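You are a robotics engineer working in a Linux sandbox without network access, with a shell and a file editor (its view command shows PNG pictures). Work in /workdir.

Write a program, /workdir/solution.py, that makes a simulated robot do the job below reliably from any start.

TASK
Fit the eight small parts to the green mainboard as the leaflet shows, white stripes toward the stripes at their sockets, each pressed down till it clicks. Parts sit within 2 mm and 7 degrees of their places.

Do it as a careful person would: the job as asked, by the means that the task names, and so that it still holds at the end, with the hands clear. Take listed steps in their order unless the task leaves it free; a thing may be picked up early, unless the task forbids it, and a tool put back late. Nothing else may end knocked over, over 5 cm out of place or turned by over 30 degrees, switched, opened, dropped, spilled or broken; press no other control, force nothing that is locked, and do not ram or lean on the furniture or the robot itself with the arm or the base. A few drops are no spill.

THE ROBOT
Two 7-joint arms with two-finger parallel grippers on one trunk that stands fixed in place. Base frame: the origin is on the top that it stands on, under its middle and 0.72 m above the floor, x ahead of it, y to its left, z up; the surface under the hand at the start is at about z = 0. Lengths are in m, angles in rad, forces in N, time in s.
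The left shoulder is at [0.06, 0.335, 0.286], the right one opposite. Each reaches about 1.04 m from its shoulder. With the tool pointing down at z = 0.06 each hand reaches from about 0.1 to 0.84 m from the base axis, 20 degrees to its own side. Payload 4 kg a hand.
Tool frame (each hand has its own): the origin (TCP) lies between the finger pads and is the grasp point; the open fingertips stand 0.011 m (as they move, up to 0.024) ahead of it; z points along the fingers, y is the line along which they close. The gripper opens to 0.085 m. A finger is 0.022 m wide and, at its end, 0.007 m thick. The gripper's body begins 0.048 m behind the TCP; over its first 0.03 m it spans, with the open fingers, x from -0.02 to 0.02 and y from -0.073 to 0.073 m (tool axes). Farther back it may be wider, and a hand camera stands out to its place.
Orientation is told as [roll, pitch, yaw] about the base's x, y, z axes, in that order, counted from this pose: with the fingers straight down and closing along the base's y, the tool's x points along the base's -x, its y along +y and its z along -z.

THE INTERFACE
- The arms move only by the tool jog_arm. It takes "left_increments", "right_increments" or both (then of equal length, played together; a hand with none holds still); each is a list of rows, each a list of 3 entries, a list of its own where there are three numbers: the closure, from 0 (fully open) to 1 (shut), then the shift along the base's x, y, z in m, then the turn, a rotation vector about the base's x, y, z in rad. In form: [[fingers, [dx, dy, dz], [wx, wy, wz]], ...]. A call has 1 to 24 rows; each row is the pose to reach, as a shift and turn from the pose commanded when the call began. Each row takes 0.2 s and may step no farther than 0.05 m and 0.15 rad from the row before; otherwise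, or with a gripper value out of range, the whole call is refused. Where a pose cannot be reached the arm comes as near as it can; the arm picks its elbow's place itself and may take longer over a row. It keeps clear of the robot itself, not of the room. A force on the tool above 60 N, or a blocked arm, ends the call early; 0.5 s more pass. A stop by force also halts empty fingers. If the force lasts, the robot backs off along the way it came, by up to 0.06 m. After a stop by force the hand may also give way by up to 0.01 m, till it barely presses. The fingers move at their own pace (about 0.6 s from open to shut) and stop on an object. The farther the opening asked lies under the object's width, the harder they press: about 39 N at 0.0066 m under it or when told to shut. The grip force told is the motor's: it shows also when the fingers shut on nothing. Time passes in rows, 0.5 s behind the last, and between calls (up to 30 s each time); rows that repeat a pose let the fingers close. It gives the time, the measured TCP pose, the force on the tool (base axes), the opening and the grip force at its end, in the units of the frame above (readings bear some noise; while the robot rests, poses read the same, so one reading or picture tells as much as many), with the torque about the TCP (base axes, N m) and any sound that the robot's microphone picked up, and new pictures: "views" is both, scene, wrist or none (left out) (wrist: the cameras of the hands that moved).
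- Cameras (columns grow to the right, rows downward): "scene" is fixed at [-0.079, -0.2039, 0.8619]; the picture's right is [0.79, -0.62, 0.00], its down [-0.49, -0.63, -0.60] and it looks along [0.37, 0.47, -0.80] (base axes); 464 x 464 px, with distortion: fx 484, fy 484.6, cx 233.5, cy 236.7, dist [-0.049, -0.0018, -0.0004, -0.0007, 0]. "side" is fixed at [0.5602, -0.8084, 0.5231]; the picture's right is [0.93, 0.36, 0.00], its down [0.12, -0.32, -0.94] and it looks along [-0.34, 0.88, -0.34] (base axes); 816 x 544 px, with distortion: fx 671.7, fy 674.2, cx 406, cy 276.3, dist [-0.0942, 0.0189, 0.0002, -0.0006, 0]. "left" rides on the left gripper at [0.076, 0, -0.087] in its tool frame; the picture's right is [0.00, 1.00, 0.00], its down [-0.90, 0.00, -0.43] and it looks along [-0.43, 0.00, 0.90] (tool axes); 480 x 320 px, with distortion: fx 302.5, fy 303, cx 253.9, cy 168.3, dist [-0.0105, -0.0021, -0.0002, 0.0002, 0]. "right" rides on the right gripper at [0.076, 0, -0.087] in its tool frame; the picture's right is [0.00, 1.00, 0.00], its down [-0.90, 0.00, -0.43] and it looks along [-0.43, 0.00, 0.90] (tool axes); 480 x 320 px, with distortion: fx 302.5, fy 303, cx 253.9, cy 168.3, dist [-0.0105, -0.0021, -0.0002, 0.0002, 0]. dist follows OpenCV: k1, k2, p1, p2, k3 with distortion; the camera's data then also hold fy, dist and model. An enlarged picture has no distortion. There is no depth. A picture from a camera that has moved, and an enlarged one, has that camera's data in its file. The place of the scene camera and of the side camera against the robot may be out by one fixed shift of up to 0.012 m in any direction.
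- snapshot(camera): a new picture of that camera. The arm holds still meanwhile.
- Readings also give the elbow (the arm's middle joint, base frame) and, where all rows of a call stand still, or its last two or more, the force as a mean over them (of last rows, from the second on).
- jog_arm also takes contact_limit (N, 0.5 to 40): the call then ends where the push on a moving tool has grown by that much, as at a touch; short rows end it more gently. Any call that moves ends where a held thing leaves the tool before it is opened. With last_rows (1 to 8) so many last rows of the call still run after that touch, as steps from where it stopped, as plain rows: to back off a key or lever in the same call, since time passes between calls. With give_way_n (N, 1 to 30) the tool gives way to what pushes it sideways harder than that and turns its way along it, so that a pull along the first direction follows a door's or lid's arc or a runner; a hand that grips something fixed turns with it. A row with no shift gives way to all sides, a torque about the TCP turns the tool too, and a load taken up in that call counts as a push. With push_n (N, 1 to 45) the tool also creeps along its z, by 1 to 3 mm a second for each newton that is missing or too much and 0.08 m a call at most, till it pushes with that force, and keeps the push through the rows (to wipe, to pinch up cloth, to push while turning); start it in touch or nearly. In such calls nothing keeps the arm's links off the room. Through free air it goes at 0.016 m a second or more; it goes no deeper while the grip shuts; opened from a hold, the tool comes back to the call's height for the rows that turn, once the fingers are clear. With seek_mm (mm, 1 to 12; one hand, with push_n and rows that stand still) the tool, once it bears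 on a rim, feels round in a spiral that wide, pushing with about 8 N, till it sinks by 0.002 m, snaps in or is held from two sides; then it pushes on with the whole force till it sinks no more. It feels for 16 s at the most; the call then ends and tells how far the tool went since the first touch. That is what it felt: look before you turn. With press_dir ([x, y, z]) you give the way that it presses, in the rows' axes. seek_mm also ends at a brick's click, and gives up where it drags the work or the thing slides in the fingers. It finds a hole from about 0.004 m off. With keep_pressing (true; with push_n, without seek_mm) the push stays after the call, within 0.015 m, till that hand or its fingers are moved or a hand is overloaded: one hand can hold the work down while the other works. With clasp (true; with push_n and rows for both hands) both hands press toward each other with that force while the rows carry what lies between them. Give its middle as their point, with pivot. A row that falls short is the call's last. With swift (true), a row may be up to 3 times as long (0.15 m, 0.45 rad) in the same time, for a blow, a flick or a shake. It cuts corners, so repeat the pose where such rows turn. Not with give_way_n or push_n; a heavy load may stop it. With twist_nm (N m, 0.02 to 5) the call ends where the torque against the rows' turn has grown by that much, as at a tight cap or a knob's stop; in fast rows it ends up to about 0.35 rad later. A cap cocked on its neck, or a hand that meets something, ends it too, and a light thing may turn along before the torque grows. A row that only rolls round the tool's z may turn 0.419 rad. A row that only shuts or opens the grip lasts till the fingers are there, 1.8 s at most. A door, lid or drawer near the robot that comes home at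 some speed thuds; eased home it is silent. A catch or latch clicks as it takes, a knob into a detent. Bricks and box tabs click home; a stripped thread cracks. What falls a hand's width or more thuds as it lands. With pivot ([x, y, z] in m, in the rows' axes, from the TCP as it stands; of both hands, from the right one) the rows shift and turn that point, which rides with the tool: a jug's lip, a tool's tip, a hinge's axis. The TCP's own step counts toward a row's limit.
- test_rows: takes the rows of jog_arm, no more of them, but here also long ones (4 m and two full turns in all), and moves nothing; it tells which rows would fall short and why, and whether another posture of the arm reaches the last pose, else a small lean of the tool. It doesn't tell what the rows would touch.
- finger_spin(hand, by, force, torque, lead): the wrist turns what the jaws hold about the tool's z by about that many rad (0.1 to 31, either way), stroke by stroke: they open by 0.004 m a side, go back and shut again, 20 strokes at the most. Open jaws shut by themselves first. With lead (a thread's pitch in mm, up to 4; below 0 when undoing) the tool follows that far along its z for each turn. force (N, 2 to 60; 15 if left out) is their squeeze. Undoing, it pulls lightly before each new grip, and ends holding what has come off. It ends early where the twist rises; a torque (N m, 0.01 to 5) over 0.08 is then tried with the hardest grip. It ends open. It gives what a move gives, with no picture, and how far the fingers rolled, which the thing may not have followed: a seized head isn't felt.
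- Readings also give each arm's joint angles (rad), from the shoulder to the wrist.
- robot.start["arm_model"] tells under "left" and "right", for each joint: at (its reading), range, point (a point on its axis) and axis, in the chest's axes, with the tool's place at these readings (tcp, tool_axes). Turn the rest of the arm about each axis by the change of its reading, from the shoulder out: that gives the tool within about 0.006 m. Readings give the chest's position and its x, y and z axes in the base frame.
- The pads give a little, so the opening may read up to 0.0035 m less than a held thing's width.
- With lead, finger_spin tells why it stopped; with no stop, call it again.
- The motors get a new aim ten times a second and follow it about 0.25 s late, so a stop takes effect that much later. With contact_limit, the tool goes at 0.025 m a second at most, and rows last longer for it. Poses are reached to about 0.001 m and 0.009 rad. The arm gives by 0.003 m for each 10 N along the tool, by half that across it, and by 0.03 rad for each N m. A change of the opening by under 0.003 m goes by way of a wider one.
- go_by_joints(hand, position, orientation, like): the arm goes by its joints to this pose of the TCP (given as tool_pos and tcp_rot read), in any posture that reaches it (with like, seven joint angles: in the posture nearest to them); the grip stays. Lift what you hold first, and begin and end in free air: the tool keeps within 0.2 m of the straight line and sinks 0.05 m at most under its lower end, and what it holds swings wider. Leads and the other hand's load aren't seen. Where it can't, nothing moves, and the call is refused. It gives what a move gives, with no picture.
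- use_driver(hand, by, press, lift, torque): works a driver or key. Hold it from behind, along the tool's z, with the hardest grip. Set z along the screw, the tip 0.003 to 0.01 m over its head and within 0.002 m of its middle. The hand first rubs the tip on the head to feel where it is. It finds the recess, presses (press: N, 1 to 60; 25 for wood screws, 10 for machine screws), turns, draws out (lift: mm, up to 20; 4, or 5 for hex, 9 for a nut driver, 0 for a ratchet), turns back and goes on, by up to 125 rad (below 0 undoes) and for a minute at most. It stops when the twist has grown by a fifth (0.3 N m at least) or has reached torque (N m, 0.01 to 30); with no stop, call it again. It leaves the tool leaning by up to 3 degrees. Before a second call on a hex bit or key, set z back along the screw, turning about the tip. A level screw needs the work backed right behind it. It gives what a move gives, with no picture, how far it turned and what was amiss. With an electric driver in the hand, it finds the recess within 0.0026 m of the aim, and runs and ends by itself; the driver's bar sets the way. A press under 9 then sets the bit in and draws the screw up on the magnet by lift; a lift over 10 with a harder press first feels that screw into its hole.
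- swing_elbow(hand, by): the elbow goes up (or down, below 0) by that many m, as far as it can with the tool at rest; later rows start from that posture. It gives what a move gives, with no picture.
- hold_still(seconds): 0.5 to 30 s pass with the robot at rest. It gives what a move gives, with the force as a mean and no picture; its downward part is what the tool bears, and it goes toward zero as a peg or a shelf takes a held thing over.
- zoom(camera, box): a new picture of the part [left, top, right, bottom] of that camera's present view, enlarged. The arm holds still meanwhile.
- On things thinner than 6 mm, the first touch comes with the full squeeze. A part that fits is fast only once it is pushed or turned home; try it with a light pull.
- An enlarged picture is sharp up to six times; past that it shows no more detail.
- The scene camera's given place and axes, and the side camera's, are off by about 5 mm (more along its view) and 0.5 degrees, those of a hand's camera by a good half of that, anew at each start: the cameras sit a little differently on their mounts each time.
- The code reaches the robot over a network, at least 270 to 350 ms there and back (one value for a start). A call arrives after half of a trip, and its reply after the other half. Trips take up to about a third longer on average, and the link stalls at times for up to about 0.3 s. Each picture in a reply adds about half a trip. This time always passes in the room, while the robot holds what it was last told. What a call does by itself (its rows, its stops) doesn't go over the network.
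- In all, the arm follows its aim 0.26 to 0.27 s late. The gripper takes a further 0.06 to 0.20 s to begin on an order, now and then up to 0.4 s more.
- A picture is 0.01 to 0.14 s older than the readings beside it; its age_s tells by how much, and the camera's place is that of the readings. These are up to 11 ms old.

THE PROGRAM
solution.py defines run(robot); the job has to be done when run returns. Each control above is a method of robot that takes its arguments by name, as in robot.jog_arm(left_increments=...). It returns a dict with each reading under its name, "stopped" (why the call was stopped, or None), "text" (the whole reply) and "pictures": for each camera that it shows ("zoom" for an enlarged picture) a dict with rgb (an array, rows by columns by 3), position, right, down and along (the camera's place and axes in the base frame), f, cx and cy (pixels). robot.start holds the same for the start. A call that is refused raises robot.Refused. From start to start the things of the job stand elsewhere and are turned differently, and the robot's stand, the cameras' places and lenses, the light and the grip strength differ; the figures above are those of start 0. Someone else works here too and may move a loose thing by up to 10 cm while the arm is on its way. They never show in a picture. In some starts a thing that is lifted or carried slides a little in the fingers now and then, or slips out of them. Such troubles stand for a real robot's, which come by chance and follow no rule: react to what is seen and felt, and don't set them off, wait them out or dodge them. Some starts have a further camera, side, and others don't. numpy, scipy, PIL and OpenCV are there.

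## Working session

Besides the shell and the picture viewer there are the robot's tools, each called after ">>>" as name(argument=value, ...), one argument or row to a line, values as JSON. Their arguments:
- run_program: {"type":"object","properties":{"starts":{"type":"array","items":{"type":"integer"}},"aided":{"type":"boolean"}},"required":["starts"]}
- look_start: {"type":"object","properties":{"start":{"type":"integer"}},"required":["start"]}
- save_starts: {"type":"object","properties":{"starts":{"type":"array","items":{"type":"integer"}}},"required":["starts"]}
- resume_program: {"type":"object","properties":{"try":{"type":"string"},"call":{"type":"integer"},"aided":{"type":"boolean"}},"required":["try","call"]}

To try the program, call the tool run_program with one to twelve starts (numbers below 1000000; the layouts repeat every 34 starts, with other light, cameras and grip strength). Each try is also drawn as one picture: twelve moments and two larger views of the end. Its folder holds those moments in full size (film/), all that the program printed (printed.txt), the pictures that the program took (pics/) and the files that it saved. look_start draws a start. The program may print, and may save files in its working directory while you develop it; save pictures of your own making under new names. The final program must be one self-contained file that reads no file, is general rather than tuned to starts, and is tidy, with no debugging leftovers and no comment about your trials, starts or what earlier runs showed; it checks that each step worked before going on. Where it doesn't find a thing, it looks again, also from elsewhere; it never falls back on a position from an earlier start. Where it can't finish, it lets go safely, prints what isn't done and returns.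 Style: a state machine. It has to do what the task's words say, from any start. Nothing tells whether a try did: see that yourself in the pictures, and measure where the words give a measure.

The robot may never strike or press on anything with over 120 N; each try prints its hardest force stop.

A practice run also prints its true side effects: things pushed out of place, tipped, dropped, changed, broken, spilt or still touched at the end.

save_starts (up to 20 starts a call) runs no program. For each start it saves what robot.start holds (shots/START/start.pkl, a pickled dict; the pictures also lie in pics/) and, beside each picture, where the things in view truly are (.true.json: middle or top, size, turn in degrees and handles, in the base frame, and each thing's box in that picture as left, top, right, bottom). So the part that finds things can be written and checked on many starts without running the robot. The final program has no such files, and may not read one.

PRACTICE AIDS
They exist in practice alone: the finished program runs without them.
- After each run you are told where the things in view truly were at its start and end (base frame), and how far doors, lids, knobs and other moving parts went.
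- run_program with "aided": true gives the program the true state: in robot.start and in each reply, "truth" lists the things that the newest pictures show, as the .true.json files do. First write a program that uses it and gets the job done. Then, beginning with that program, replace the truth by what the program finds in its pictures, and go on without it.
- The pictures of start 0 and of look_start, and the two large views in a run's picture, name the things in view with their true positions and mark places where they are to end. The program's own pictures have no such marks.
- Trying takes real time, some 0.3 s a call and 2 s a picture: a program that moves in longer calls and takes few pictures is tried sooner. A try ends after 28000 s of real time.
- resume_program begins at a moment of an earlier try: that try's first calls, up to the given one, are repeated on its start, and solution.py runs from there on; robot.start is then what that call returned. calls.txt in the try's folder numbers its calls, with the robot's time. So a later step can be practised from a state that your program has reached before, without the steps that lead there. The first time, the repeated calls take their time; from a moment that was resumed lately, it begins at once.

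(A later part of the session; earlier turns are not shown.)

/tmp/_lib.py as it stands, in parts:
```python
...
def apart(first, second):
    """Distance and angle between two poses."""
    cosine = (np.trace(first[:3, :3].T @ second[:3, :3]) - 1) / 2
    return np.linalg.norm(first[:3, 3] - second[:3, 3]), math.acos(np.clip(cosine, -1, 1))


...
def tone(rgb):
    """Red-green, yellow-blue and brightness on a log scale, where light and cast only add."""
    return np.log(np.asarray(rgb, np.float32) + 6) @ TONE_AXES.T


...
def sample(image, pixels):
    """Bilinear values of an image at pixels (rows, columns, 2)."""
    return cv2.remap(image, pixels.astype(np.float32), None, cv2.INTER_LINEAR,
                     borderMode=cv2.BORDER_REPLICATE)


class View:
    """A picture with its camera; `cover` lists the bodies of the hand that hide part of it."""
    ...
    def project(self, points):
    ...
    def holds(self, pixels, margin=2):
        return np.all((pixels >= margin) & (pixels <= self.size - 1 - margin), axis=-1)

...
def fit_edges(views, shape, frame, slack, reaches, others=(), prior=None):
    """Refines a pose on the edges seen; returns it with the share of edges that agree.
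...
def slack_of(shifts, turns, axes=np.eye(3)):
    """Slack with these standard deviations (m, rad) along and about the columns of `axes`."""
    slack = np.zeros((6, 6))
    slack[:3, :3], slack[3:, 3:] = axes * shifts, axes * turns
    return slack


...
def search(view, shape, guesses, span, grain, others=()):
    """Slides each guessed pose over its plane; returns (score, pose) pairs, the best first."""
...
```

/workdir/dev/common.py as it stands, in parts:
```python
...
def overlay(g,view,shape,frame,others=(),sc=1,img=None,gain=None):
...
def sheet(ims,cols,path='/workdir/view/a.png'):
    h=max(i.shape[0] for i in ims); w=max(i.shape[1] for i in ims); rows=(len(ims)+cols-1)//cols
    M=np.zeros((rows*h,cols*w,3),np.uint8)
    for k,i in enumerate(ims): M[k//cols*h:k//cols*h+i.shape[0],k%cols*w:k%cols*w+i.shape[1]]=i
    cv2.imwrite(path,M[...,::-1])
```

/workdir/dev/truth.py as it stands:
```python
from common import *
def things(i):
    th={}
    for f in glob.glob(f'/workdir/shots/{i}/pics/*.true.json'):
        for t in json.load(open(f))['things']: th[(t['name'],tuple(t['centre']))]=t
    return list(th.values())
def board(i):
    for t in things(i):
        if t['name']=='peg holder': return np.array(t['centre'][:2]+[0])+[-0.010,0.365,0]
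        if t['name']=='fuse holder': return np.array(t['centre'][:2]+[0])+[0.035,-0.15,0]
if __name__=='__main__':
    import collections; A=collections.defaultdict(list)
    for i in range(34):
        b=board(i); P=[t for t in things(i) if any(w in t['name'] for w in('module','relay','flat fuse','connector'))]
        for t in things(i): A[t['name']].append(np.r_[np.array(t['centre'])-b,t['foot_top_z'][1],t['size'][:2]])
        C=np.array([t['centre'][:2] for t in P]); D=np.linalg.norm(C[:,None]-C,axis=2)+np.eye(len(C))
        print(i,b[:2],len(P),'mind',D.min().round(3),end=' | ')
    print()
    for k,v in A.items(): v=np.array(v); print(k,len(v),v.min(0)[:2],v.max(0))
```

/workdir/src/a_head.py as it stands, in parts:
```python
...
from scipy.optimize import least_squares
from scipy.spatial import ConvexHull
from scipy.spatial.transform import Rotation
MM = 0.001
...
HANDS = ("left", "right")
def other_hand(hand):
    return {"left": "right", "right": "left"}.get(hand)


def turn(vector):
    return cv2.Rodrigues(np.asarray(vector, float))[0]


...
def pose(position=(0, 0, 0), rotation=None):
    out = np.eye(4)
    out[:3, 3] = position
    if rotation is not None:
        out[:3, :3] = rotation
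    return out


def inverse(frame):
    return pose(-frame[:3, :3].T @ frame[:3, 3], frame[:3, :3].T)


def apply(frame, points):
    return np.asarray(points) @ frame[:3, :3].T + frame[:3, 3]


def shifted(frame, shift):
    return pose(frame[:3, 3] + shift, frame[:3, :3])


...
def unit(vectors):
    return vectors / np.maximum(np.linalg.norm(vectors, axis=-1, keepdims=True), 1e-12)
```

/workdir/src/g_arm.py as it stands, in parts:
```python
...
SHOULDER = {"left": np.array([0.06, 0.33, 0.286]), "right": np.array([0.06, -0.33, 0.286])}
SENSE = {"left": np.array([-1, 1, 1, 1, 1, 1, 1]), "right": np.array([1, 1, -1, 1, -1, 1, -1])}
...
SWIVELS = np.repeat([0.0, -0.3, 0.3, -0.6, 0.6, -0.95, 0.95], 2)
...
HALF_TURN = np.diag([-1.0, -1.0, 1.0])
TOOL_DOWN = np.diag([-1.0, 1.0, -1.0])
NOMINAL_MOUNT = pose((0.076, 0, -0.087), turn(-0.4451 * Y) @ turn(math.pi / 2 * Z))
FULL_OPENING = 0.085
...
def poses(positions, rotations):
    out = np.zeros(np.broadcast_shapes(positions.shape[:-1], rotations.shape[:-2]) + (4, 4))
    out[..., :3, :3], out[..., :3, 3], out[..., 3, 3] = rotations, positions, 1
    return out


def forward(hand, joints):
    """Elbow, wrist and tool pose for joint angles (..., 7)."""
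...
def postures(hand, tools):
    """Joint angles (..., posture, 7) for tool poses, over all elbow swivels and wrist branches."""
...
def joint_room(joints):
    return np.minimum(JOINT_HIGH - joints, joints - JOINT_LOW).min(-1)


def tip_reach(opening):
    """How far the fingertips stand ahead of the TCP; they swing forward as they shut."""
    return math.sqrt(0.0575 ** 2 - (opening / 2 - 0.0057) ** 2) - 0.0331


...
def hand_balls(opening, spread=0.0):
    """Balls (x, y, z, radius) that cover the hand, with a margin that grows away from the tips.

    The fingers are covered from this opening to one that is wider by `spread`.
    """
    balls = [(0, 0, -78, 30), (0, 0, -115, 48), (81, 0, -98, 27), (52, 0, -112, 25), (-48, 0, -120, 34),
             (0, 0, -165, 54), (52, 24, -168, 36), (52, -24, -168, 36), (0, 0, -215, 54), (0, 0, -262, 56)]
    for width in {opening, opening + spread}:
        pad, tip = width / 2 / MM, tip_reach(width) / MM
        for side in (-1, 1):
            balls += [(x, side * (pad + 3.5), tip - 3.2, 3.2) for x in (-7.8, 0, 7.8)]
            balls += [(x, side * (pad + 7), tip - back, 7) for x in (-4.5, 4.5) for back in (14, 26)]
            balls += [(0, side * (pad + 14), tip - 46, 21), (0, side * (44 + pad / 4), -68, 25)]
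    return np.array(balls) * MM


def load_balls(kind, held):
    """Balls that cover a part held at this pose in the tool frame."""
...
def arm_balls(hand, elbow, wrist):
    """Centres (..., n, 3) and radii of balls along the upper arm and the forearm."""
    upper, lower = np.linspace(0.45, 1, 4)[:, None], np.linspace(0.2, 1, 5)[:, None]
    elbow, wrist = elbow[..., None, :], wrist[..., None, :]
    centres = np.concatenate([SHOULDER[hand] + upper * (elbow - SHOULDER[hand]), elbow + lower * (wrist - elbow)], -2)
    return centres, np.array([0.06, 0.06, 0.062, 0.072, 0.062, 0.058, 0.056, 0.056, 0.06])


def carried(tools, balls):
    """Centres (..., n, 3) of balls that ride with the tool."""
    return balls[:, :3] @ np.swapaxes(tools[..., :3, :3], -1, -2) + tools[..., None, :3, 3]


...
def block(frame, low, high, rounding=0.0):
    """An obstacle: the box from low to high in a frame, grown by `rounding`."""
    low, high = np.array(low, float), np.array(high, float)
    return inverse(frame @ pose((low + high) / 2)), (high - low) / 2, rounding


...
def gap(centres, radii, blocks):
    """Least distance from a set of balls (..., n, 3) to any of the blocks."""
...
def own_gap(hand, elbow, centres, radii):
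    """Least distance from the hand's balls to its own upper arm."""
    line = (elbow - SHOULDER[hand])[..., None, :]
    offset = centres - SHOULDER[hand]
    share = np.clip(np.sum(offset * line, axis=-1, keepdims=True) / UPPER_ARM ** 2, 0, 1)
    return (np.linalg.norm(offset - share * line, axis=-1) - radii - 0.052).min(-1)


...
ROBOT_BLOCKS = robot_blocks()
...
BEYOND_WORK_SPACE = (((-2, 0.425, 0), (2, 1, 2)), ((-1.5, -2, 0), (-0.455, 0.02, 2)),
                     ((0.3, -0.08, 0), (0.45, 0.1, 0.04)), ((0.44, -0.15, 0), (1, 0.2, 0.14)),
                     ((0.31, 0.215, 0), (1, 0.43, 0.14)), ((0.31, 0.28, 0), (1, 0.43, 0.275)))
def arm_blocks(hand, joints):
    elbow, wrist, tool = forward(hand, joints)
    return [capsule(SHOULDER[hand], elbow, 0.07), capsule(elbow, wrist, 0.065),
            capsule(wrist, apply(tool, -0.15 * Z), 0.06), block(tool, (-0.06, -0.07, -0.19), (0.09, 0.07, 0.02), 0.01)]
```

View /workdir/view/a.png

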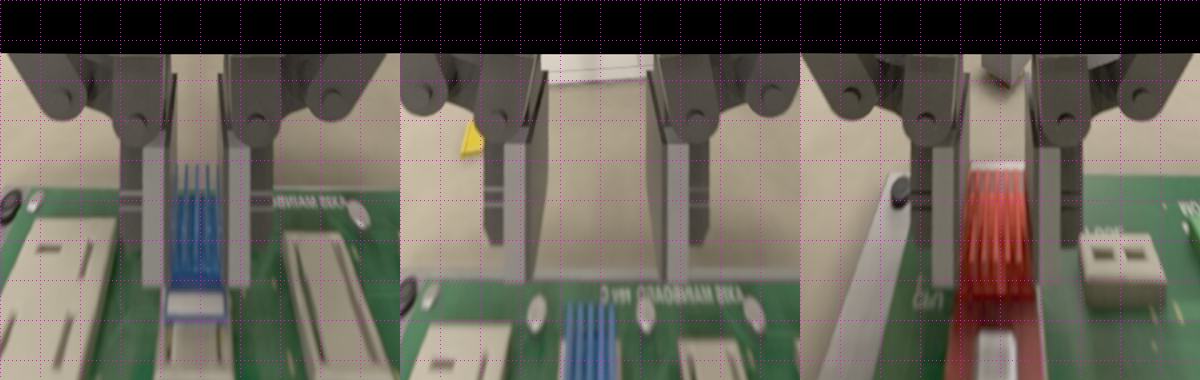

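```bash
cd /workdir; export OMP_NUM_THREADS=1 OPENBLAS_NUM_THREADS=1; cat > src/h_plan.py <<'E'
# ---------------------------------------------------------------- grips

PAD_HALF, PAD_CORNER = 11 * MM, 2 * MM
CELL = 0.7 * MM
MOST_TILT = math.radians(62)
GRASP_SPARE, RELEASE_SPARE = 9 * MM, 4 * MM     # how much wider than the part the fingers open
RISE = 0.012                                    # a part first goes straight up by this much


@dataclasses.dataclass
class Grip:
    tool: np.ndarray    # the tool's pose in the part's frame
    width: float
    flaw: float = 0.0
    family: tuple = ()  # grips of one family differ only in where the pads lie


@functools.cache
def side_view(kind, axis):
    """Cells that the part covers when seen along an axis, and its extent along that axis in each."""
    shape, plane = kind.shape, [1 - axis, 2]
    lines = [np.arange(low + CELL / 2, high, CELL) for low, high in shape.bounds[:, plane].T]
    cells = np.stack(np.meshgrid(*lines), -1).reshape(-1, 1, 2)
    inside = np.all((cells >= shape.low[:, plane]) & (cells <= shape.high[:, plane]), axis=2)
    covered = inside.any(1)
    points = np.zeros((covered.sum(), 3))
    points[:, plane] = cells[covered, 0]
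    return (points, np.where(inside, shape.low[:, axis], np.inf).min(1)[covered],
            np.where(inside, shape.high[:, axis], -np.inf).max(1)[covered])


def grips_for(kind, frame):
    """The ways to pinch a part that lies at this pose, with the fingertips clear of the table."""
    up, grips = frame[2, :3], []
    for axis, degrees in itertools.product((0, 1), range(0, 360, 10)):
        closing = np.eye(3)[axis]
        ahead = turn(math.radians(degrees) * closing) @ -Z
        if abs(up[axis]) > 0.6 or -up @ ahead < math.cos(MOST_TILT):
            continue
        side = np.cross(closing, ahead)
        points, low, high = side_view(kind, axis)
        depth, across = points @ ahead, points @ side
        for offset in np.median(across) + np.array([0, -3, 3, -6, 6, -8, 8, -10, 10, -12, 12]) * MM:
            corner = frame[2, 3] + offset * up @ side - (PAD_HALF - PAD_CORNER) * abs(up @ side)
            deepest = PAD_CORNER + (corner - PAD_CORNER - 0.9 * MM) / -(up @ ahead)
            for tip in np.unique(np.minimum(deepest, depth.min() + np.array([6, 8.5, 11, 14, 17, 21]) * MM)):
                outside = np.hypot(np.maximum(np.abs(across - offset) - PAD_HALF + PAD_CORNER, 0),
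                                   np.maximum(depth - tip + PAD_CORNER, 0)) - PAD_CORNER
                near = outside < 1.2 * MM
                if not near.any():
                    continue
                first, last = low[near].min(), high[near].max()
                held = (outside < 0) & (low < first + 0.4 * MM) & (high > last - 0.4 * MM)
                area = held.sum() * (CELL / MM) ** 2
                if area < 10:
                    continue
                lever = abs(across[held].mean() - offset) + abs(points[held, 1 - axis].mean())
                flaw = -0.6 * math.log(min(area / 130, 1)) + 0.03 * lever / MM + 0.1 * axis
                origin = (tip - tip_reach(last - first)) * ahead + offset * side + (first + last) / 2 * closing
                grips += [Grip(pose(origin, np.column_stack([flip * side, flip * closing, ahead])),
                               round(last - first, 4), flaw, (axis, degrees, flip)) for flip in (1, -1)]
    return grips


def stand_off(tool):
    """Where the hand waits before and after it grips or releases at this tool pose."""
    return shifted(tool, (RISE + 0.025) * Z - 0.04 * tool[:3, 2])


# ---------------------------------------------------------------- the bench


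@dataclasses.dataclass(eq=False)
class Part:
    kind: Kind
    frame: np.ndarray

    @property
    def centre(self):
        return apply(self.frame, self.kind.shape.centre)


class Bench:
    """What is known to stand where."""

    def __init__(self):
        self.board = self.leaflet = None
        self.loose, self.seated, self.parking = [], set(), {}

    def seat(self, socket):
        kind, _, x, y, _, _, top = SOCKETS[socket]
        return self.board @ pose((x * MM, y * MM, top * MM - kind.plug))

    def seats(self, socket):
        seat = self.seat(socket)
        return [seat, seat @ pose(rotation=HALF_TURN)] if SOCKETS[socket][0].symmetric else [seat]

    def fitted_bodies(self):
        return [(SOCKETS[socket][0].rough, self.seat(socket)) for socket in self.seated]

    def bodies(self, without=None):
        """The board and the parts, as a camera sees them."""
        return ([(BOARD, self.board)] + self.fitted_bodies()
                + [(part.kind.rough, part.frame) for part in self.loose if part is not without])

    def standing_blocks(self):
        """The tall things that stand still. The work space ends a fixed way from the board."""
        blocks = list(ROBOT_BLOCKS)
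        if self.board is not None:
            blocks += [block(self.board, *limits) for limits in BEYOND_WORK_SPACE]
        if self.leaflet is not None:
            blocks.append(block(self.leaflet, (-0.21, 0, -0.17), (0.21, 0.297, 0), 0.008))
        return blocks

    def tall_blocks(self, hand):
        """What the whole arm has to mind while the other one is parked."""
        return self.standing_blocks() + arm_blocks(other_hand(hand), self.parking[other_hand(hand)])

    def low_blocks(self, without=None):
        """What only the hand comes near: the board, its fittings and the parts."""
        play = np.array([0.6, 0.6, 0]) * MM
        blocks = [block(self.board, (-0.103, -0.065, 0), (0.103, 0.065, 0.011)),
                  block(self.board, (-0.086, -0.056, 0), (0.086, 0.056, PCB_TOP * MM + 0.0012)),
                  block(self.board, (-0.043, 0.04, 0), (0.043, 0.049, 0.028))]
        for socket, (kind, _, x, y, width, depth, top) in enumerate(SOCKETS):
            half = np.array([width, depth, 0]) / 2 * MM + play
            blocks.append(block(self.board @ pose((x * MM, y * MM, 0)), -half, half + top * MM * Z))
            if socket in self.seated:
                blocks.append(block(self.seat(socket), *(kind.shape.bounds + [-play, play])))
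        return blocks + [block(part.frame, *part.kind.shape.bounds, 1.5 * MM)
                         for part in self.loose if part is not without]


# ---------------------------------------------------------------- postures and routes

CLUTTER = block(pose(), (-3, -3, -1), (3, 3, 0.035))


def clearance(hand, joints, balls, tall, low=()):
    """Least distance from the arm, the hand and its load to the obstacles and to the arm itself."""
    elbow, wrist, tool = forward(hand, joints)
    centres = carried(tool, balls)
    return np.minimum.reduce([gap(*arm_balls(hand, elbow, wrist), tall), gap(centres, balls[:, 3], tall + list(low)),
                              own_gap(hand, elbow, centres, balls[:, 3])])


def arm_costs(hand, tools, tall):
    """Cost and final joints (move, posture) of straight moves given by their poses (move, pose)."""
    joints, balls = postures(hand, tools), hand_balls(0.03)
    room = joint_room(joints).min(1)
    leap = np.abs(np.diff(joints, axis=1)).max(axis=(1, 3), initial=0)
    cost = np.full(room.shape, np.inf)
    move, posture = np.nonzero((room > 0.07) & (leap < 0.7))
    if len(move):
        chosen = joints[move, :, posture]
        elbow, wrist, tool = forward(hand, chosen)
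        space = np.minimum(gap(*arm_balls(hand, elbow, wrist), tall),
                           own_gap(hand, elbow, carried(tool, balls), balls[:, 3])).min(1)
        straight_wrist = np.abs(chosen[..., 5]).min(1)
        cost[move, posture] = np.where(space > 0.004, 0.4 * np.abs(SWIVELS[posture])
                                       + 4 * np.maximum(0.3 - room[move, posture], 0)
                                       + 4 * np.maximum(0.3 - straight_wrist, 0)
                                       + 20 * np.maximum(0.04 - space, 0), np.inf)
    return cost, joints[:, -1]


def swing(first, second):
    """How far apart two postures are; the roll of the hand counts little."""
    return np.linalg.norm((first - second) * (1, 1, 0.8, 0.8, 0.5, 0.6, 0.25), axis=-1)


def parking_posture(hand, blocks, board, joints):
    """A posture with the hand held high on its own side, as far from the board as there is room."""
    side = np.sign(SHOULDER[hand][1])
    options = np.array([np.array([side * heading, lean, 0, bend, 0, 1.7, 0]) * SENSE[hand]
                        for heading in np.arange(0, 1.9, 0.15) for lean in (0, -0.25) for bend in (1.0, 1.3)])
    options[:, 6] = np.clip(joints[6], -2.6, 2.6)
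    space = clearance(hand, options, hand_balls(FULL_OPENING), blocks)
    away = np.linalg.norm(forward(hand, options)[2][:, :3, 3] - board[:3, 3], axis=1)
    return options[np.argmax(10 * np.minimum(space, 0.07) + away)]


def route(hand, start, goal, balls, tall, low):
    """Postures that lead from start to goal with room to spare, or None (a lazy road map)."""
    low = low + [CLUTTER]
    random = np.random.default_rng(0)
    ends = np.array([start, goal])
    end_space = clearance(hand, ends, balls, tall, low)

    def free(first, second):
        path = np.linspace(first, second, int(np.abs(second - first).max() / 0.04) + 3)
        from_ends = np.abs(path[:, None] - ends).max(-1)
        margin = np.minimum((end_space - 0.003 + 0.04 * from_ends).min(1), 0.015)
        return np.all(clearance(hand, path, balls, tall, low) > margin)

    if free(start, goal):
        return [goal]
    for spread in (0.25, 0.5, 0.9):
        shares = np.clip(random.uniform(-0.3, 1.3, (500, 1)), 0, 1)
        nodes = start + shares * (goal - start) + random.normal(0, spread, (500, 7)) * random.uniform(0.3, 1, (500, 1))
        nodes = nodes[(joint_room(nodes) > 0.1) & (clearance(hand, nodes, balls, tall, low) > 0.02)]
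        nodes = np.vstack([ends, nodes[:200]])
        lengths, checked = swing(nodes[:, None], nodes) + 0.25, set()
        while len(checked) < 700:
            before = dijkstra(lengths, indices=1, return_predecessors=True)[1]
            if before[0] < 0:
                break
            chain = [0]
            while chain[-1] != 1:
                chain.append(before[chain[-1]])
            for edge in zip(chain, chain[1:]):
                if edge not in checked:
                    checked.add(edge)
                    if not free(*nodes[list(edge)]):
                        lengths[edge] = lengths[edge[::-1]] = 0
                        break
            else:
                return list(nodes[chain[1:]])
    return None


def sight_is_clear(eyes, targets, blocks):
    """Whether the lines from the eyes to the targets pass all blocks but the table."""
    eyes, targets = np.broadcast_arrays(eyes, targets)
    return gap(np.moveaxis(np.linspace(eyes, targets, 60), 0, -2), 0, blocks[1:]) > 0.004


def viewpoints(hand, target, distances, tall):
    """Costs and postures from which the hand's camera looks at a target."""
    tools = []
    for distance, yaw, pitch, roll in itertools.product(distances, np.radians(np.arange(0, 360, 30)),
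                                                        (0, 0.35, -0.3, 0.7), (0, -0.35, 0.35)):
        rotation = turn(yaw * Z) @ TOOL_DOWN @ turn(pitch * Y) @ turn(roll * X)
        tools.append(pose(target - rotation @ apply(NOMINAL_MOUNT, distance * unit(Z - 0.1 * Y)), rotation))
    tools, balls = np.array(tools), hand_balls(FULL_OPENING)
    eyes = (tools @ NOMINAL_MOUNT)[:, :3, 3]
    steepness = unit(eyes - target)[:, 2]
    usable = (gap(carried(tools, balls), balls[:, 3], tall + [CLUTTER]) > 0.025) & (steepness > 0.7)
    usable &= sight_is_clear(eyes, target, tall)
    if not usable.any():
        return np.zeros(0), np.zeros((0, 7))
    cost, joints = arm_costs(hand, tools[usable, None], tall)
    cost += 3 * (1 - steepness[usable, None])
    return cost[np.isfinite(cost)], joints[np.isfinite(cost)]


# ---------------------------------------------------------------- plans for moving a part

STAGING_COST, OTHER_HAND_COST, EASY = 2.0, 0.7, 5.5


@dataclasses.dataclass
class Transfer:
    cost: float
    part: Part
    hand: str
    grip: Grip
    goal: np.ndarray    # where the part is to go
    socket: int         # None if it is only to be set down
    joints: np.ndarray  # the posture at the first stand-off


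def cheapest(transfers):
    return min(filter(None, transfers), key=lambda transfer: transfer.cost, default=None)


def pad_costs(grips, frame, spare, blocks):
    """How badly each grip suits a part at this pose, as far as the hand alone goes."""
    tools = frame @ np.array([grip.tool for grip in grips])
    widths = np.array([grip.width for grip in grips])
    tilt = np.arccos(np.clip(-tools[:, 2, 2], -1, 1))
    cost = np.full(len(grips), np.inf)
    for width in np.unique(widths[tilt < MOST_TILT]):
        rows, balls = np.flatnonzero((widths == width) & (tilt < MOST_TILT)), hand_balls(width, spare)
        centres = carried(tools[rows], balls)
        space = gap(centres, balls[:, 3], blocks[1:])
        over_table = (centres[..., 2] - balls[:, 3]).min(1)
        cost[rows] = np.where((space > 0) & (over_table > 0.3 * MM),
                              0.25 * np.maximum(3 - space / MM, 0) + 0.8 * tilt[rows], np.inf)
    return cost


def visit_costs(hand, kind, grips, frame, spare, tall, low):
    """Cost and stand-off joints (grip, posture) of going to a part's pose and away again."""
    tools = frame @ np.array([grip.tool for grip in grips])
    away = np.array([stand_off(tool)[:3, 3] - tool[:3, 3] - RISE * Z for tool in tools])
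    shifts = np.stack([0 * away, 0 * away + RISE / 2 * Z] + [RISE * Z + share * away for share in (0, 0.2, 0.5, 1)], 1)
    line = poses(tools[:, None, :3, 3] + shifts, tools[:, None, :3, :3])
    cost, joints = arm_costs(hand, line[:, [0, -1]], tall)
    load = load_balls(kind, frame)
    for row in np.flatnonzero(np.isfinite(cost).any(1)):
        balls = hand_balls(grips[row].width, spare)
        space = min(gap(carried(line[row], balls), balls[:, 3], tall + low).min(),
                    gap(load[:, :3] + shifts[row, 2:, None], load[:, 3], low).min() + 3 * MM)
        cost[row] += 0 if space > 0 else np.inf
    return cost, joints


class Handling:
    """The ways to take one part from a pose, with the arms as they stand."""

    def __init__(self, bench, part, frame, arms):
        self.bench, self.part, self.frame, self.arms = bench, part, frame, arms
        self.low = bench.low_blocks(without=part)
        self.blocks = bench.standing_blocks() + self.low
        grips = grips_for(part.kind, frame)
        costs = pad_costs(grips, frame, GRASP_SPARE, self.blocks) if grips else np.zeros(0)
        self.grips = [grip for grip, cost in zip(grips, costs) if np.isfinite(cost)]
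        self.costs = costs[np.isfinite(costs)] + [grip.flaw for grip in self.grips]
        self.picks = {}

    def pick_costs(self, hand, rows):
        fresh = [row for row in rows if (hand, row) not in self.picks]
        if fresh:
            results = visit_costs(hand, self.part.kind, [self.grips[row] for row in fresh], self.frame,
                                  GRASP_SPARE, self.bench.tall_blocks(hand), self.low)
            self.picks.update(zip([(hand, row) for row in fresh], zip(*results)))
        return map(np.array, zip(*[self.picks[hand, row] for row in rows]))

    def to(self, goal, socket=None, limit=np.inf):
        """The best transfer straight to a goal that costs less than the limit, or None."""
        if not self.grips:
            return None
        costs = self.costs + 1.3 * pad_costs(self.grips, goal, RELEASE_SPARE, self.blocks)
        families = {self.grips[row].family: row for row in np.argsort(-costs) if costs[row] < limit}
        rows, best = np.array(list(families.values()), int), None
        for hand, (joints, surcharge) in self.arms.items() if len(rows) else ():
            pick, pick_joints = self.pick_costs(hand, rows)
            pick = pick + 0.1 * swing(pick_joints, joints) + costs[rows, None] + surcharge
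            hopeful = np.flatnonzero(pick.min(1) < limit)
            if not len(hopeful):
                continue
            grips, pick, pick_joints = [self.grips[row] for row in rows[hopeful]], pick[hopeful], pick_joints[hopeful]
            put, put_joints = visit_costs(hand, self.part.kind, grips, goal, RELEASE_SPARE,
                                          self.bench.tall_blocks(hand), self.low)
            total = pick + (put[:, None] + 0.2 * swing(pick_joints[:, :, None], put_joints[:, None])).min(2)
            row, posture = np.unravel_index(total.argmin(), total.shape)
            if total[row, posture] < limit:
                limit = total[row, posture]
                best = Transfer(limit, self.part, hand, grips[row], goal, socket, pick_joints[row, posture])
        return best

    def fitting(self, sockets, limit=np.inf):
        """The best transfer straight into one of the sockets, or None."""
        return cheapest(self.to(seat, socket, limit) for socket in sockets for seat in self.bench.seats(socket))

    def staging(self, sockets):
        """The best transfer to a place on the table from which the part is easier to fit, or None."""
        kind, best = self.part.kind, None
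        for place in free_places(self.bench, self.part):
            for rest, yaw in itertools.product(better_rests(kind, self.frame), np.radians(np.arange(0, 360, 45))):
                goal = pose(place, self.bench.board[:3, :3] @ turn(yaw * Z)) @ rest
                limit = (best.cost if best else 40) - STAGING_COST
                first = self.to(goal, limit=limit - 0.5)
                if first is None:
                    continue
                second = Handling(self.bench, self.part, goal, self.arms).fitting(sockets[:1], limit - first.cost)
                first.cost += STAGING_COST + (second.cost if second else 20)
                best = cheapest([best, first])
            if best and best.cost < 10:
                break
        return best


def better_rests(kind, frame):
    """The ways to set a part down that bring it no farther from how it is fitted."""
    if kind.symmetric:
        return [rest for rest in kind.rests if abs(rest[2, 1]) > 0.9]
    return kind.rests[:1] + [rest for rest in kind.rests[1:] if frame[2, 2] + 0.3 < rest[2, 2] < 0.5]


def free_places(bench, part):
    """Roomy places on the table near the board, the handiest first."""
    grid = np.stack(np.meshgrid(np.arange(-0.25, 0.26, 0.025), np.arange(-0.15, 0.16, 0.025), [0.02]), -1)
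    places = apply(bench.board, grid.reshape(-1, 3))
    room = gap(places[:, None], 0, bench.low_blocks(without=part))
    tall_room = gap(places[:, None], 0, bench.standing_blocks()[1:])
    span = np.min([np.abs(np.linalg.norm((places - shoulder)[:, :2], axis=1) - 0.45)
                   for shoulder in SHOULDER.values()], axis=0)
    merit = (2 * np.minimum(room, 0.06) + np.minimum(tall_room, 0.16) - 0.5 * span
             - 0.1 * np.linalg.norm(places - part.centre, axis=1))
    chosen = []
    for row in np.argsort(-merit):
        if (room[row] > part.kind.shape.radius + 0.015 and tall_room[row] > 0.06
                and all(np.linalg.norm(places[row] - other) > 0.09 for other in chosen)):
            chosen.append(places[row])
    return [place * (1, 1, 0) for place in chosen[:5]]


def plan_transfer(bench, parts, sockets, arms):
    """The next transfer: into a socket if that is easy enough, else to a better place."""
    handlings = [Handling(bench, part, part.frame, arms) for part in parts]
    best = cheapest(handling.fitting(sockets) for handling in handlings)
    if best is None or best.cost > EASY:
        best = cheapest([best] + [handling.staging(sockets) for handling in handlings])
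    return best


E
python3 - <<'E'
import re
p='/workdir/src/a_head.py'; s=open(p).read()
s=s.replace("from scipy.spatial import ConvexHull","from scipy.sparse.csgraph import dijkstra\nfrom scipy.spatial import ConvexHull"); open(p,'w').write(s)
p='/workdir/src/g_arm.py'; s=open(p).read()
s=s.replace("""            balls += [(x, side * (pad + 3.5), tip - 3.2, 3.2) for x in (-7.8, 0, 7.8)]
            balls += [(x, side * (pad + 7), tip - back, 7) for x in (-4.5, 4.5) for back in (14, 26)]
""","""            balls += [(x, side * (pad + out), tip - 2, 2) for x in (-9, 0, 9) for out in (2, 5)]
            balls += [(x, side * (pad + 6.7), tip - back, 6.7) for x in (-4.5, 4.5) for back in (14, 26)]
"""); open(p,'w').write(s)
E
cat > dev/plan0.py <<'E'
from truth import *
g=load('a','b','c','d','e','f','g','h'); globals().update({k:v for k,v in g.items() if k[0]!='_' and k not in('board',)})
NAME={'driver module':DRIVER,'processor module':PROCESSOR,'plug-in relay':RELAY,'flat fuse':FUSE,'motor connector':MOTOR,'power connector':POWER}
def true_frame(t):
    k=NAME[t['name']]; R=turn(Z*np.radians(t['yaw']))@turn(X*np.radians(t['tilt']))
    p=np.array(t['centre'])-R@k.shape.centre; p[2]=-(k.shape.corners@R[2]).min(); return pose(p,R)
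def start(i): return pickle.load(open(f'/workdir/shots/{i}/start.pkl','rb'))
def world(i):
    B=Bench(); b=board(i); B.board=pose(b,turn(-Z*np.pi/2)); B.loose.append(Part(HOLDER,B.board@pose((-.15,-.035,0))))
    B.leaflet=B.board@pose((0,0.29-0.0965,0))@LEAN
    if i==4: B.leaflet=pose((0.57,0.363,0),turn(Z*np.radians(-95)))@pose((0,-0.0965,0))@LEAN
    for t in things(i):
        if t['name'] in NAME: B.loose.append(Part(NAME[t['name']],true_frame(t)))
        if t['name']=='mainboard leaflet': B.leaflet=pose(t['centre'][:2]+[0],turn(Z*np.radians(t['yaw'])))@pose((0,-0.0965,0))@LEAN
    return B
if __name__=='__main__':
  for i in map(int,sys.argv[1:]):
    B=world(i); t0=time.time(); out=f'{i} {B.board[:2,3]}:'; S=start(i); Q={h:np.array(S[h+'_joint angles']) for h in HANDS}
    def go(h,q,balls,tall=None):
        global out
        r=route(h,Q[h],q,balls,tall or B.tall_blocks(h),B.low_blocks()); Q[h]=q; out+='!R!' if r is None else '' if len(r)==1 else f'r{len(r)}'
    for h in HANDS:
        B.parking[h]=parking_posture(h,B.standing_blocks(),B.board,Q[h]); go(h,B.parking[h],hand_balls(.085),B.standing_blocks()+arm_blocks(other_hand(h),Q[other_hand(h)]))
    out+=str([len(viewpoints(h,B.board[:3,3]+.02*Z,(.22,.3),B.tall_blocks(h))[0]) for h in HANDS]); cur=None
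    for n in range(14):
        todo=[s for s in range(8) if s not in B.seated and any(p.kind is SOCKETS[s][0] for p in B.loose)]
        if not todo: break
        k=SOCKETS[todo[0]][0]; socks=[s for s in todo if SOCKETS[s][0] is k]
        m=plan_transfer(B,[p for p in B.loose if p.kind is k],socks,{h:(Q[h],OTHER_HAND_COST*(h!=cur)) for h in HANDS})
        if m is None: out+=f' !!!{k.name}{[p.centre[:2] for p in B.loose if p.kind is k]}'; B.loose=[p for p in B.loose if p.kind is not k]; continue
        p=m.part; ti=lambda F:round(np.degrees(np.arccos(-(F@m.grip.tool)[2,2])))
        out+=f" {k.name[:3]}:{m.hand[0]}{'xy'[m.grip.family[0]]}{ti(p.frame)}/{ti(m.goal)}={m.cost:.1f}{'S' if m.socket is None else ''}"
        if cur and cur!=m.hand: go(cur,B.parking[cur],hand_balls(.03))
        cur=m.hand; go(cur,m.joints,hand_balls(.03))
        c,j=visit_costs(cur,k,[m.grip],m.goal,RELEASE_SPARE,B.tall_blocks(cur),B.low_blocks(p)); go(cur,j[0,np.argmin(c[0]+.2*swing(j[0],Q[cur]))],np.vstack([hand_balls(m.grip.width),load_balls(k,inverse(m.grip.tool))]))
        if m.socket is None: p.frame=m.goal
        else: B.loose.remove(p); B.seated.add(m.socket)
    print(out,f'{time.time()-t0:.0f}s',flush=True)
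E
(timeout 550 python3 dev/plan0.py $(seq 0 2 33) > /tmp/p0.txt 2>&1 &  sleep 1; timeout 550 python3 dev/plan0.py $(seq 1 2 33) > /tmp/p1.txt 2>&1; wait); cat /tmp/p0.txt /tmp/p1.txt
```

```text
0 [0.255 0.205]:[2104, 1720] dri:lx10/10=1.6 dri:lx10/10=1.2 dri:ry30/30=3.3r2r2 pro:lx40/40=2.6r2 rel:lx10/10=0.6 fla:lx3/3=7.3S fla:lx47/40=4.3r2r2 mot:rx0/0=1.2r2 pow:rx0/0=0.2 29s
2 [0.255 0.305]:r2[2033, 1189] dri:lx20/20=1.7r2 dri:lx20/20=1.0 dri:rx0/0=1.9r2r2 pro:lx40/40=2.9r2r2 rel:lx20/20=0.8 fla:lx47/40=4.9 mot:lx30/30=1.4 pow:ry10/10=1.7r2r2 42s
4 [0.305 0.255]:r2[2320, 1525] dri:rx10/10=1.7r2 dri:lx0/0=2.1r2r2 dri:lx10/10=1.3 pro:rx0/0=1.3r2r2 rel:rx10/10=0.5 fla:lx57/30=4.9r2r2 mot:lx20/20=1.0 pow:lx20/20=1.0 27s
6 [0.255 0.205]:[2205, 1759] dri:lx10/10=1.6 dri:ly20/20=2.3 dri:ly10/10=3.5 pro:lx30/30=1.5 rel:ly10/10=0.6 fla:rx7/7=9.0Sr2 fla:rx57/30=3.9r2 mot:rx0/0=0.4r2 pow:rx0/0=0.2 30s
8 [0.255 0.205]:r2[2182, 1759] dri:rx0/0=1.4r2 dri:rx10/10=0.5 dri:rx20/20=1.5 pro:ly40/40=4.9r2r2 rel:lx10/10=0.5 fla:lx23/23=8.8S fla:lx57/30=4.2r2r2 mot:rx0/0=1.2r2 pow:rx0/0=0.5 35s
10 [0.205 0.055]:[2028, 2186] dri:lx0/0=1.0r2 dri:rx0/0=1.3r2 dri:ry0/0=1.3 pro:rx0/0=0.2 rel:lx0/0=1.0r2 fla:lx57/30=4.0r2r2 mot:ly0/0=0.4 pow:rx0/0=1.5r2 29s
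12 [0.205 0.155]:[2020, 1893] dri:rx0/0=1.2r2 dri:rx0/0=0.3 dri:ry20/20=2.0 pro:rx0/0=0.3 rel:ry10/10=0.7r2 fla:rx6/13=8.0S fla:rx47/40=4.1r2r2 mot:rx0/0=0.3r2 pow:ry20/20=1.2 29s
14 [0.255 0.205]:[2139, 1759] dri:rx0/0=1.2r2 dri:rx20/20=0.9 dri:rx10/10=1.4 pro:ly40/40=4.0r2r2 rel:ly10/10=0.7 fla:rx3/3=8.2Sr2 fla:rx57/30=4.0r2 mot:rx10/10=0.8 pow:rx0/0=0.2 30s
16 [0.205 0.355]:[1722, 643] dri:lx20/20=2.6r2 dri:ly30/30=2.9 dri:lx20/20=4.6S dri:lx30/30=1.5 pro:ly50/50=4.1 rel:rx0/0=1.5r2r2 fla:lx43/43=11.3Sr2r2 fla:lx47/40=4.5r2r3 mot:rx10/10=1.9r2 pow:rx10/10=0.9 82s
18 [0.255 0.205]:[2182, 1759] dri:rx0/0=1.1r2 dri:rx10/10=0.6 dri:ry30/30=3.4r2 pro:ly40/40=4.1r2r2 rel:lx10/10=0.6 fla:rx3/3=8.3Sr2 fla:rx57/30=3.9r2 mot:rx0/0=0.5r2 pow:ry20/20=2.5r2 24s
20 [0.205 0.555]:[2550, 138] dri:lx0/0=1.0 dri:lx10/10=1.1 dri:ly20/20=1.7 pro:lx10/10=0.5 rel:ly30/30=1.4 fla:lx47/40=4.0 mot:ly20/20=1.0 pow:lx30/30=1.6r2 23s
22 [0.205 0.005]:r2[2095, 2197] dri:lx0/0=1.0 dri:rx0/0=1.2r2 dri:rx0/0=0.2 pro:rx0/0=0.3 rel:rx0/0=0.3 !!!flat fuse[array([0.064, 0.03 ])] mot:rx0/0=0.7 pow:lx0/0=1.0r2 29s
24 [0.205 0.355]:r2[1634, 643] dri:lx30/30=2.1r2 dri:lx30/30=1.4r2r2 dri:ly50/50=4.1 pro:lx40/40=2.6 rel:rx0/0=1.5r2r2 fla:lx47/40=5.4r2r2 mot:rx10/10=1.9r2r2 pow:rx10/10=0.9r2r2 37s
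26 [0.255 0.205]:[2182, 1759] dri:rx0/0=1.2r2 dri:rx0/0=0.3 dri:lx20/20=1.8r2 pro:lx40/40=2.7 rel:lx10/10=0.6 fla:lx3/3=7.3S fla:lx47/40=4.3r2 mot:rx0/0=1.3r2 pow:rx0/0=0.2 35s
28 [0.255 0.205]:[2160, 1759] dri:rx0/0=1.1r2 dri:rx10/10=0.6 dri:rx30/30=1.4r2 pro:rx10/10=2.1 rel:ry0/0=0.4 !!!flat fuse[array([0.334, 0.244])] mot:rx0/0=0.3 pow:rx0/0=0.3 30s
1 [0.305 0.255]:[2428, 1587] dri:lx10/10=1.3 dri:lx10/10=0.5 dri:lx30/30=2.5r2r2 pro:lx10/10=1.2 rel:lx0/0=0.4 fla:lx47/40=4.6r2r3 mot:rx0/0=1.4r2 pow:rx0/0=0.4r2 38s
3 [0.255 0.205]:[2182, 1759] dri:rx0/0=1.2r2 dri:rx0/0=0.3 dri:lx10/10=1.8r2 pro:rx0/0=1.3r2 rel:rx0/0=0.1 mot:rx0/0=0.6 pow:rx0/0=0.2 32s
5 [0.205 0.055]:[2048, 2206] dri:rx0/0=1.2r2 dri:rx0/0=0.3 dri:rx20/20=1.1 pro:rx10/10=0.5 rel:rx0/0=0.2 fla:rx47/40=4.0 mot:ly10/10=2.5r2r2 pow:ry0/0=1.2r2 24s
7 [0.205 0.155]:[2020, 1893] dri:rx0/0=1.1r2 dri:rx0/0=0.2 dri:rx10/10=0.6 pro:lx20/20=3.7r2 rel:lx10/10=0.6 fla:lx23/23=9.5Sr2 fla:rx47/40=4.8r2r2 mot:rx10/10=0.8 pow:rx0/0=0.2 37s
9 [0.205 0.355]:r2[1745, 643] dri:rx0/0=1.6r2 dri:ry20/20=1.7 dri:lx30/30=2.1r2r2 pro:lx40/40=2.1 rel:lx10/10=3.9S rel:lx30/30=1.3 fla:lx3/3=7.1S fla:lx47/40=4.1r2 mot:lx40/40=1.9 pow:rx10/10=1.7r2 86s
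11 [0.205 0.055]:[2048, 2206] dri:rx0/0=1.2r2 dri:rx10/10=0.8 dri:rx20/20=1.0 pro:rx0/0=0.4 rel:rx20/20=0.9 fla:rx3/3=8.5S fla:rx47/40=4.4r2r2 mot:rx0/0=0.2 pow:rx0/0=0.3 26s
13 [0.255 0.305]:[2056, 1189] dri:lx20/20=1.8r2 dri:lx20/20=1.0 dri:ly20/20=2.7 pro:lx20/20=2.1 rel:lx20/20=0.9 fla:lx3/3=7.6S fla:lx47/40=4.5r2r2 mot:rx0/0=1.4r2r2 pow:ry30/30=1.8 31s
15 [0.305 0.255]:r2[2428, 1587] dri:lx10/10=1.4r2 dri:lx0/0=0.9 dri:lx20/20=1.7 pro:lx20/20=1.2 rel:lx0/0=0.5 fla:lx17/17=8.4S fla:lx57/30=4.1 mot:lx20/20=1.0 pow:rx10/10=1.7r2r2 28s
17 [0.255 0.205]:[2104, 1720] dri:rx10/10=1.5r2 dri:ry20/20=1.6 dri:ry10/10=1.9 pro:rx0/0=0.4r2 rel:ry0/0=0.4 fla:rx57/30=3.8 mot:rx0/0=0.2 pow:ry20/20=1.4 35s
19 [0.255 0.305]:r2[2033, 1189] dri:rx0/0=1.3r2 dri:lx20/20=1.8r2r2 dri:ly50/50=4.2r3 pro:ly50/50=3.7r2 rel:ry10/10=1.6r2r2r2 fla:lx3/3=9.4Sr2r2 fla:lx47/40=4.3r2 mot:rx0/0=1.5r2r2 pow:rx0/0=0.5r2r2 58s
21 [0.205 0.055]:r2r2[1993, 2159] dri:rx0/0=1.2r2 dri:rx0/0=0.2 dri:rx20/20=1.2 pro:rx0/0=0.4 rel:lx10/10=1.6r2r2 fla:lx3/3=7.0S fla:lx47/40=4.0r2 mot:lx0/0=0.3 pow:lx0/0=0.3 30s
23 [0.205 0.355]:[1722, 643] dri:lx30/30=2.1r2 dri:lx20/20=1.7 dri:ry20/20=3.2r2 pro:lx10/10=6.1Sr2r2 pro:lx40/40=1.8 rel:lx30/30=1.4 fla:lx47/40=4.5r3r3 mot:rx10/10=2.0r2r2 pow:ly60/60=4.6r2r2r2 88s
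25 [0.205 0.055]:[2048, 2206] dri:rx0/0=1.2r2 dri:rx10/10=0.7r2 dri:ry0/0=0.8 pro:rx0/0=0.3 rel:ry0/0=0.4 fla:lx57/30=4.9r2 mot:rx0/0=1.3r2 pow:rx10/10=0.9 28s
```

```bash
cd /workdir; export OMP_NUM_THREADS=1 OPENBLAS_NUM_THREADS=1; cat > src/f_find.py <<'E'
# ---------------------------------------------------------------- finding things


def top_down(view, centre, half, pitch):
    """A square grid of points about a centre, their tones in the view, and which are in the picture."""
    line = np.arange(-half, half, pitch)
    points = centre + np.stack(np.meshgrid(line, line, [0.0]), -1)[:, :, 0]
    pixels = view.project(points)
    inside = view.holds(pixels) & ((points - view.eye) @ view.frame[:3, 2] > 0.03)
    return points, tone(sample(view.rgb, pixels)), inside


def peaks(response, window, least):
    """Cells where the response is the highest within the window, the strongest first."""
    response, cells = response.copy(), []
    while response.max() > least and len(cells) < 12:
        row, column = np.unravel_index(response.argmax(), response.shape)
        cells.append((row, column))
        response[max(row - window, 0):row + window + 1, max(column - window, 0):column + window + 1] = 0
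    return cells


def board_guesses(view):
    """Poses of the board at the greenest patches of the table, the best match first."""
    points, tones, inside = top_down(view, np.array([0.3, 0, PCB_TOP * MM]), 1.0, 0.005)
    if not inside.any():
        return []
    green = inside & (tones[..., 0] < np.median(tones[inside, 0]) - 0.4) & (tones[..., 2] > 2.8)
    guesses = []
    for cell in peaks(cv2.GaussianBlur(green.astype(np.float32), (0, 0), 8), 16, 0.15)[:3]:
        turns = [pose(points[cell] * (1, 1, 0), turn(yaw * Z)) for yaw in np.radians(np.arange(0, 360, 6))]
        guesses += search(view, ROUGH_BOARD, turns, 0.04, 0.0025)[:3]
    return [frame for _, frame in sorted(guesses, key=lambda guess: -guess[0])[:4]]


def locate_board(view):
    """The board's pose in one view and how well it agrees, or (None, 0)."""
    fits = [fit_edges([view], BOARD, guess, slack_of([0.008, 0.008, 0.003], [0.006, 0.006, 0.06]),
                      np.array([5, 3, 2]) * MM) for guess in board_guesses(view)]
    return max(fits, key=lambda fit: fit[1], default=(None, 0))


def locate_leaflet(views, board):
    """The pose of the leaflet that leans behind the board and how well it agrees."""
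    turns = [board @ pose((x, y, 0), turn(yaw * Z)) @ LEAN
             for x in np.arange(-0.15, 0.16, 0.06) for y in (0.14, 0.2, 0.26) for yaw in np.arange(-0.3, 0.31, 0.1)]
    guesses = [frame for view in views for _, frame in search(view, LEAFLET, turns, 0.04, 0.006)[:5]]
    fits = [fit_edges(views, LEAFLET, guess, slack_of([0.02, 0.02, 0.003], [0.01, 0.01, 0.06]),
                      np.array([14, 8, 5]) * MM) for guess in guesses]
    return max(fits, key=lambda fit: fit[1], default=(None, 0))


def likeness(difference, wanted):
    """How much a difference of tones from the ground is like the wanted one (0 to 1)."""
    weights = np.array([1, 1, 0.35])
    difference, wanted = difference * weights, wanted * weights
    along = difference @ wanted / (wanted @ wanted)
    cosine = unit(difference) @ unit(wanted)
    return np.clip(2.5 * along - 0.5, 0, 1) * np.clip(3.5 - along, 0, 1) * np.exp((cosine - 1) / 0.07)


def spots(view, board, kinds):
    """Places near the board that have a kind's colour: (kind, place), the clearest first."""
    points, tones, inside = top_down(view, board[:3, 3] + 0.012 * Z, 0.48, 0.002)
    flat = np.abs(apply(inverse(board), points))
    table = inside & (flat[..., 0] < 0.36) & (flat[..., 1] < 0.2) & ((flat[..., 0] > 0.11) | (flat[..., 1] > 0.075))
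    if table.sum() < 400:
        return []
    difference = tones - np.median(tones[table], axis=0)
    found = []
    for kind in kinds:
        like = likeness(difference, TONES[MATERIAL[kind.colour]] - TONES[MATERIAL["table"]]) * inside
        near, around = (cv2.GaussianBlur(like, (0, 0), size / 0.002) for size in (kind.shape.radius / 4, 0.025))
        response = near - 1.5 * around
        found += [(response[cell], kind, points[cell]) for cell in peaks(response, 10, 0.15)]
    return [(kind, place) for _, kind, place in sorted(found, key=lambda spot: -spot[0])]


E
cat > dev/find0.py <<'E'
from plan0 import *
def views(i):
    S=start(i); return {k:View(p) for k,p in S['pictures'].items()}
if __name__=='__main__':
  for i in map(int,sys.argv[1:]):
    B=world(i); V=views(i); t0=time.time(); out=f'{i}:'
    for k,v in V.items():
        F,a=locate_board(v)
        if F is not None: d=apart(F,B.board); out+=f' {k} {a:.2f} ({d[0]*1000:.0f},{np.degrees(d[1]):.0f})'
    t1=time.time(); F,a=locate_leaflet([V[k] for k in V if k in('scene','side')],B.board); d=apart(F,B.leaflet)
    print(out,f'| leaflet {a:.2f} ({d[0]*1000:.0f},{np.degrees(d[1]):.0f})',f'{t1-t0:.0f}s {time.time()-t1:.0f}s',flush=True)
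E
(timeout 550 python3 dev/find0.py $(seq 0 2 33) > /tmp/p0.txt 2>&1 &  sleep 1; timeout 550 python3 dev/find0.py $(seq 1 2 33) > /tmp/p1.txt 2>&1; wait); cat /tmp/p0.txt /tmp/p1.txt
```

```text
0: scene 0.72 (7,0) side 0.51 (25,0) | leaflet 0.33 (3,0) 35s 6s
2: scene 0.64 (11,0) left 0.25 (530,116) side 0.58 (5,0) | leaflet 0.32 (9,0) 40s 6s
4: scene 0.67 (11,1) right 0.23 (43,86) left 0.12 (519,116) side 0.36 (29,1) | leaflet 0.26 (17,1) 32s 6s
6: scene 0.72 (4,0) right 0.52 (8,2) | leaflet 0.34 (10,1) 15s 3s
8: scene 0.66 (4,0) right 0.77 (3,0) side 0.42 (35,0) | leaflet 0.18 (16,1) 26s 3s
10: scene 0.59 (4,0) side 0.67 (6,0) | leaflet 0.34 (4,1) 25s 4s
12: scene 0.60 (4,0) side 0.42 (21,1) | leaflet 0.28 (22,3) 15s 4s
14: scene 0.75 (5,0) right 0.32 (7,5) side 0.63 (6,1) | leaflet 0.33 (11,2) 37s 6s
16: scene 0.54 (15,0) left 0.31 (34,0) side 0.50 (2,0) | leaflet 0.29 (70,5) 28s 6s
18: scene 0.64 (21,1) side 0.21 (791,69) | leaflet 0.25 (27,2) 16s 5s
20: scene 0.67 (1,0) left 0.72 (3,0) side 0.44 (14,0) | leaflet 0.44 (83,7) 39s 6s
22: scene 0.53 (18,1) side 0.82 (8,0) | leaflet 0.27 (6,1) 43s 8s
24: scene 0.63 (10,0) left 0.11 (408,0) side 0.45 (20,0) | leaflet 0.20 (11,1) 44s 7s
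26: scene 0.54 (6,0) left 0.25 (462,24) | leaflet 0.22 (13,2) 27s 7s
28: scene 0.61 (18,1) right 0.78 (6,0) | leaflet 0.38 (20,1) 23s 7s
1: scene 0.55 (5,0) right 0.72 (3,0) left 0.54 (8,0) side 0.66 (11,0) | leaflet 0.27 (23,7) 41s 6s
3: scene 0.60 (19,1) right 0.13 (35,82) | leaflet 0.16 (41,2) 21s 6s
5: scene 0.61 (11,1) side 0.80 (10,0) | leaflet 0.27 (6,0) 33s 4s
7: scene 0.42 (33,0) side 0.49 (12,0) | leaflet 0.15 (27,1) 26s 5s
9: scene 0.37 (39,0) side 0.66 (10,0) | leaflet 0.33 (7,1) 19s 4s
11: scene 0.76 (9,0) | leaflet 0.27 (12,1) 9s 4s
13: scene 0.65 (10,0) side 0.71 (10,0) | leaflet 0.33 (15,1) 25s 4s
15: scene 0.56 (9,1) right 0.62 (2,0) side 0.62 (11,0) | leaflet 0.27 (38,7) 33s 5s
17: scene 0.62 (11,1) right 0.16 (47,10) left 0.09 (341,54) side 0.50 (6,0) | leaflet 0.27 (16,1) 42s 4s
19: scene 0.50 (3,1) left 0.28 (540,117) | leaflet 0.35 (8,1) 12s 4s
21: scene 0.51 (7,1) side 0.61 (11,0) | leaflet 0.17 (54,3) 21s 4s
23: scene 0.63 (8,0) left 0.58 (7,0) side 0.37 (29,0) | leaflet 0.28 (50,3) 36s 7s
25: scene 0.61 (8,0) side 0.59 (6,0) | leaflet 0.23 (3,1) 44s 7s
27: scene 0.78 (5,0) side 0.43 (18,0) | leaflet 0.23 (2,1) 25s 7s
29: scene 0.55 (11,0) right 0.39 (7,0) left 0.20 (444,24) side 0.41 (37,0) | leaflet 0.34 (12,1) 47s 6s
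```

```bash
cd /workdir; export OMP_NUM_THREADS=1 OPENBLAS_NUM_THREADS=1; cat > dev/find1.py <<'E'
from find0 import *
ims=[]
for i in (20,16,15,21,23,3):
    B=world(i); V=views(i); F,a=locate_leaflet([V[k] for k in V if k in('scene','side')],B.board)
    print(i,[t['centre'] for t in things(i) if t['name']=='mainboard leaflet'],apply(inverse(B.board),F[:3,3]),apply(inverse(B.board),B.leaflet[:3,3]))
    ims.append(cv2.resize(overlay(g,V['scene'],LEAFLET,F),(400,400),interpolation=cv2.INTER_AREA))
sheet(ims,3)
E
rm -f view/a.png; python3 dev/find1.py
```

```text
20 [] [-0.082  0.201  0.009] [0.    0.194 0.   ]
16 [] [-0.069  0.193  0.007] [0.    0.193 0.   ]
15 [] [-0.004  0.156  0.003] [0.    0.193 0.   ]
21 [[0.48, 0.146, 0.133]] [-0.128  0.212  0.003] [-0.086  0.179  0.   ]
23 [] [0.049 0.188 0.004] [0.    0.193 0.   ]
3 [[0.565, 0.144, 0.133]] [0.025 0.23  0.002] [0.063 0.214 0.   ]
```

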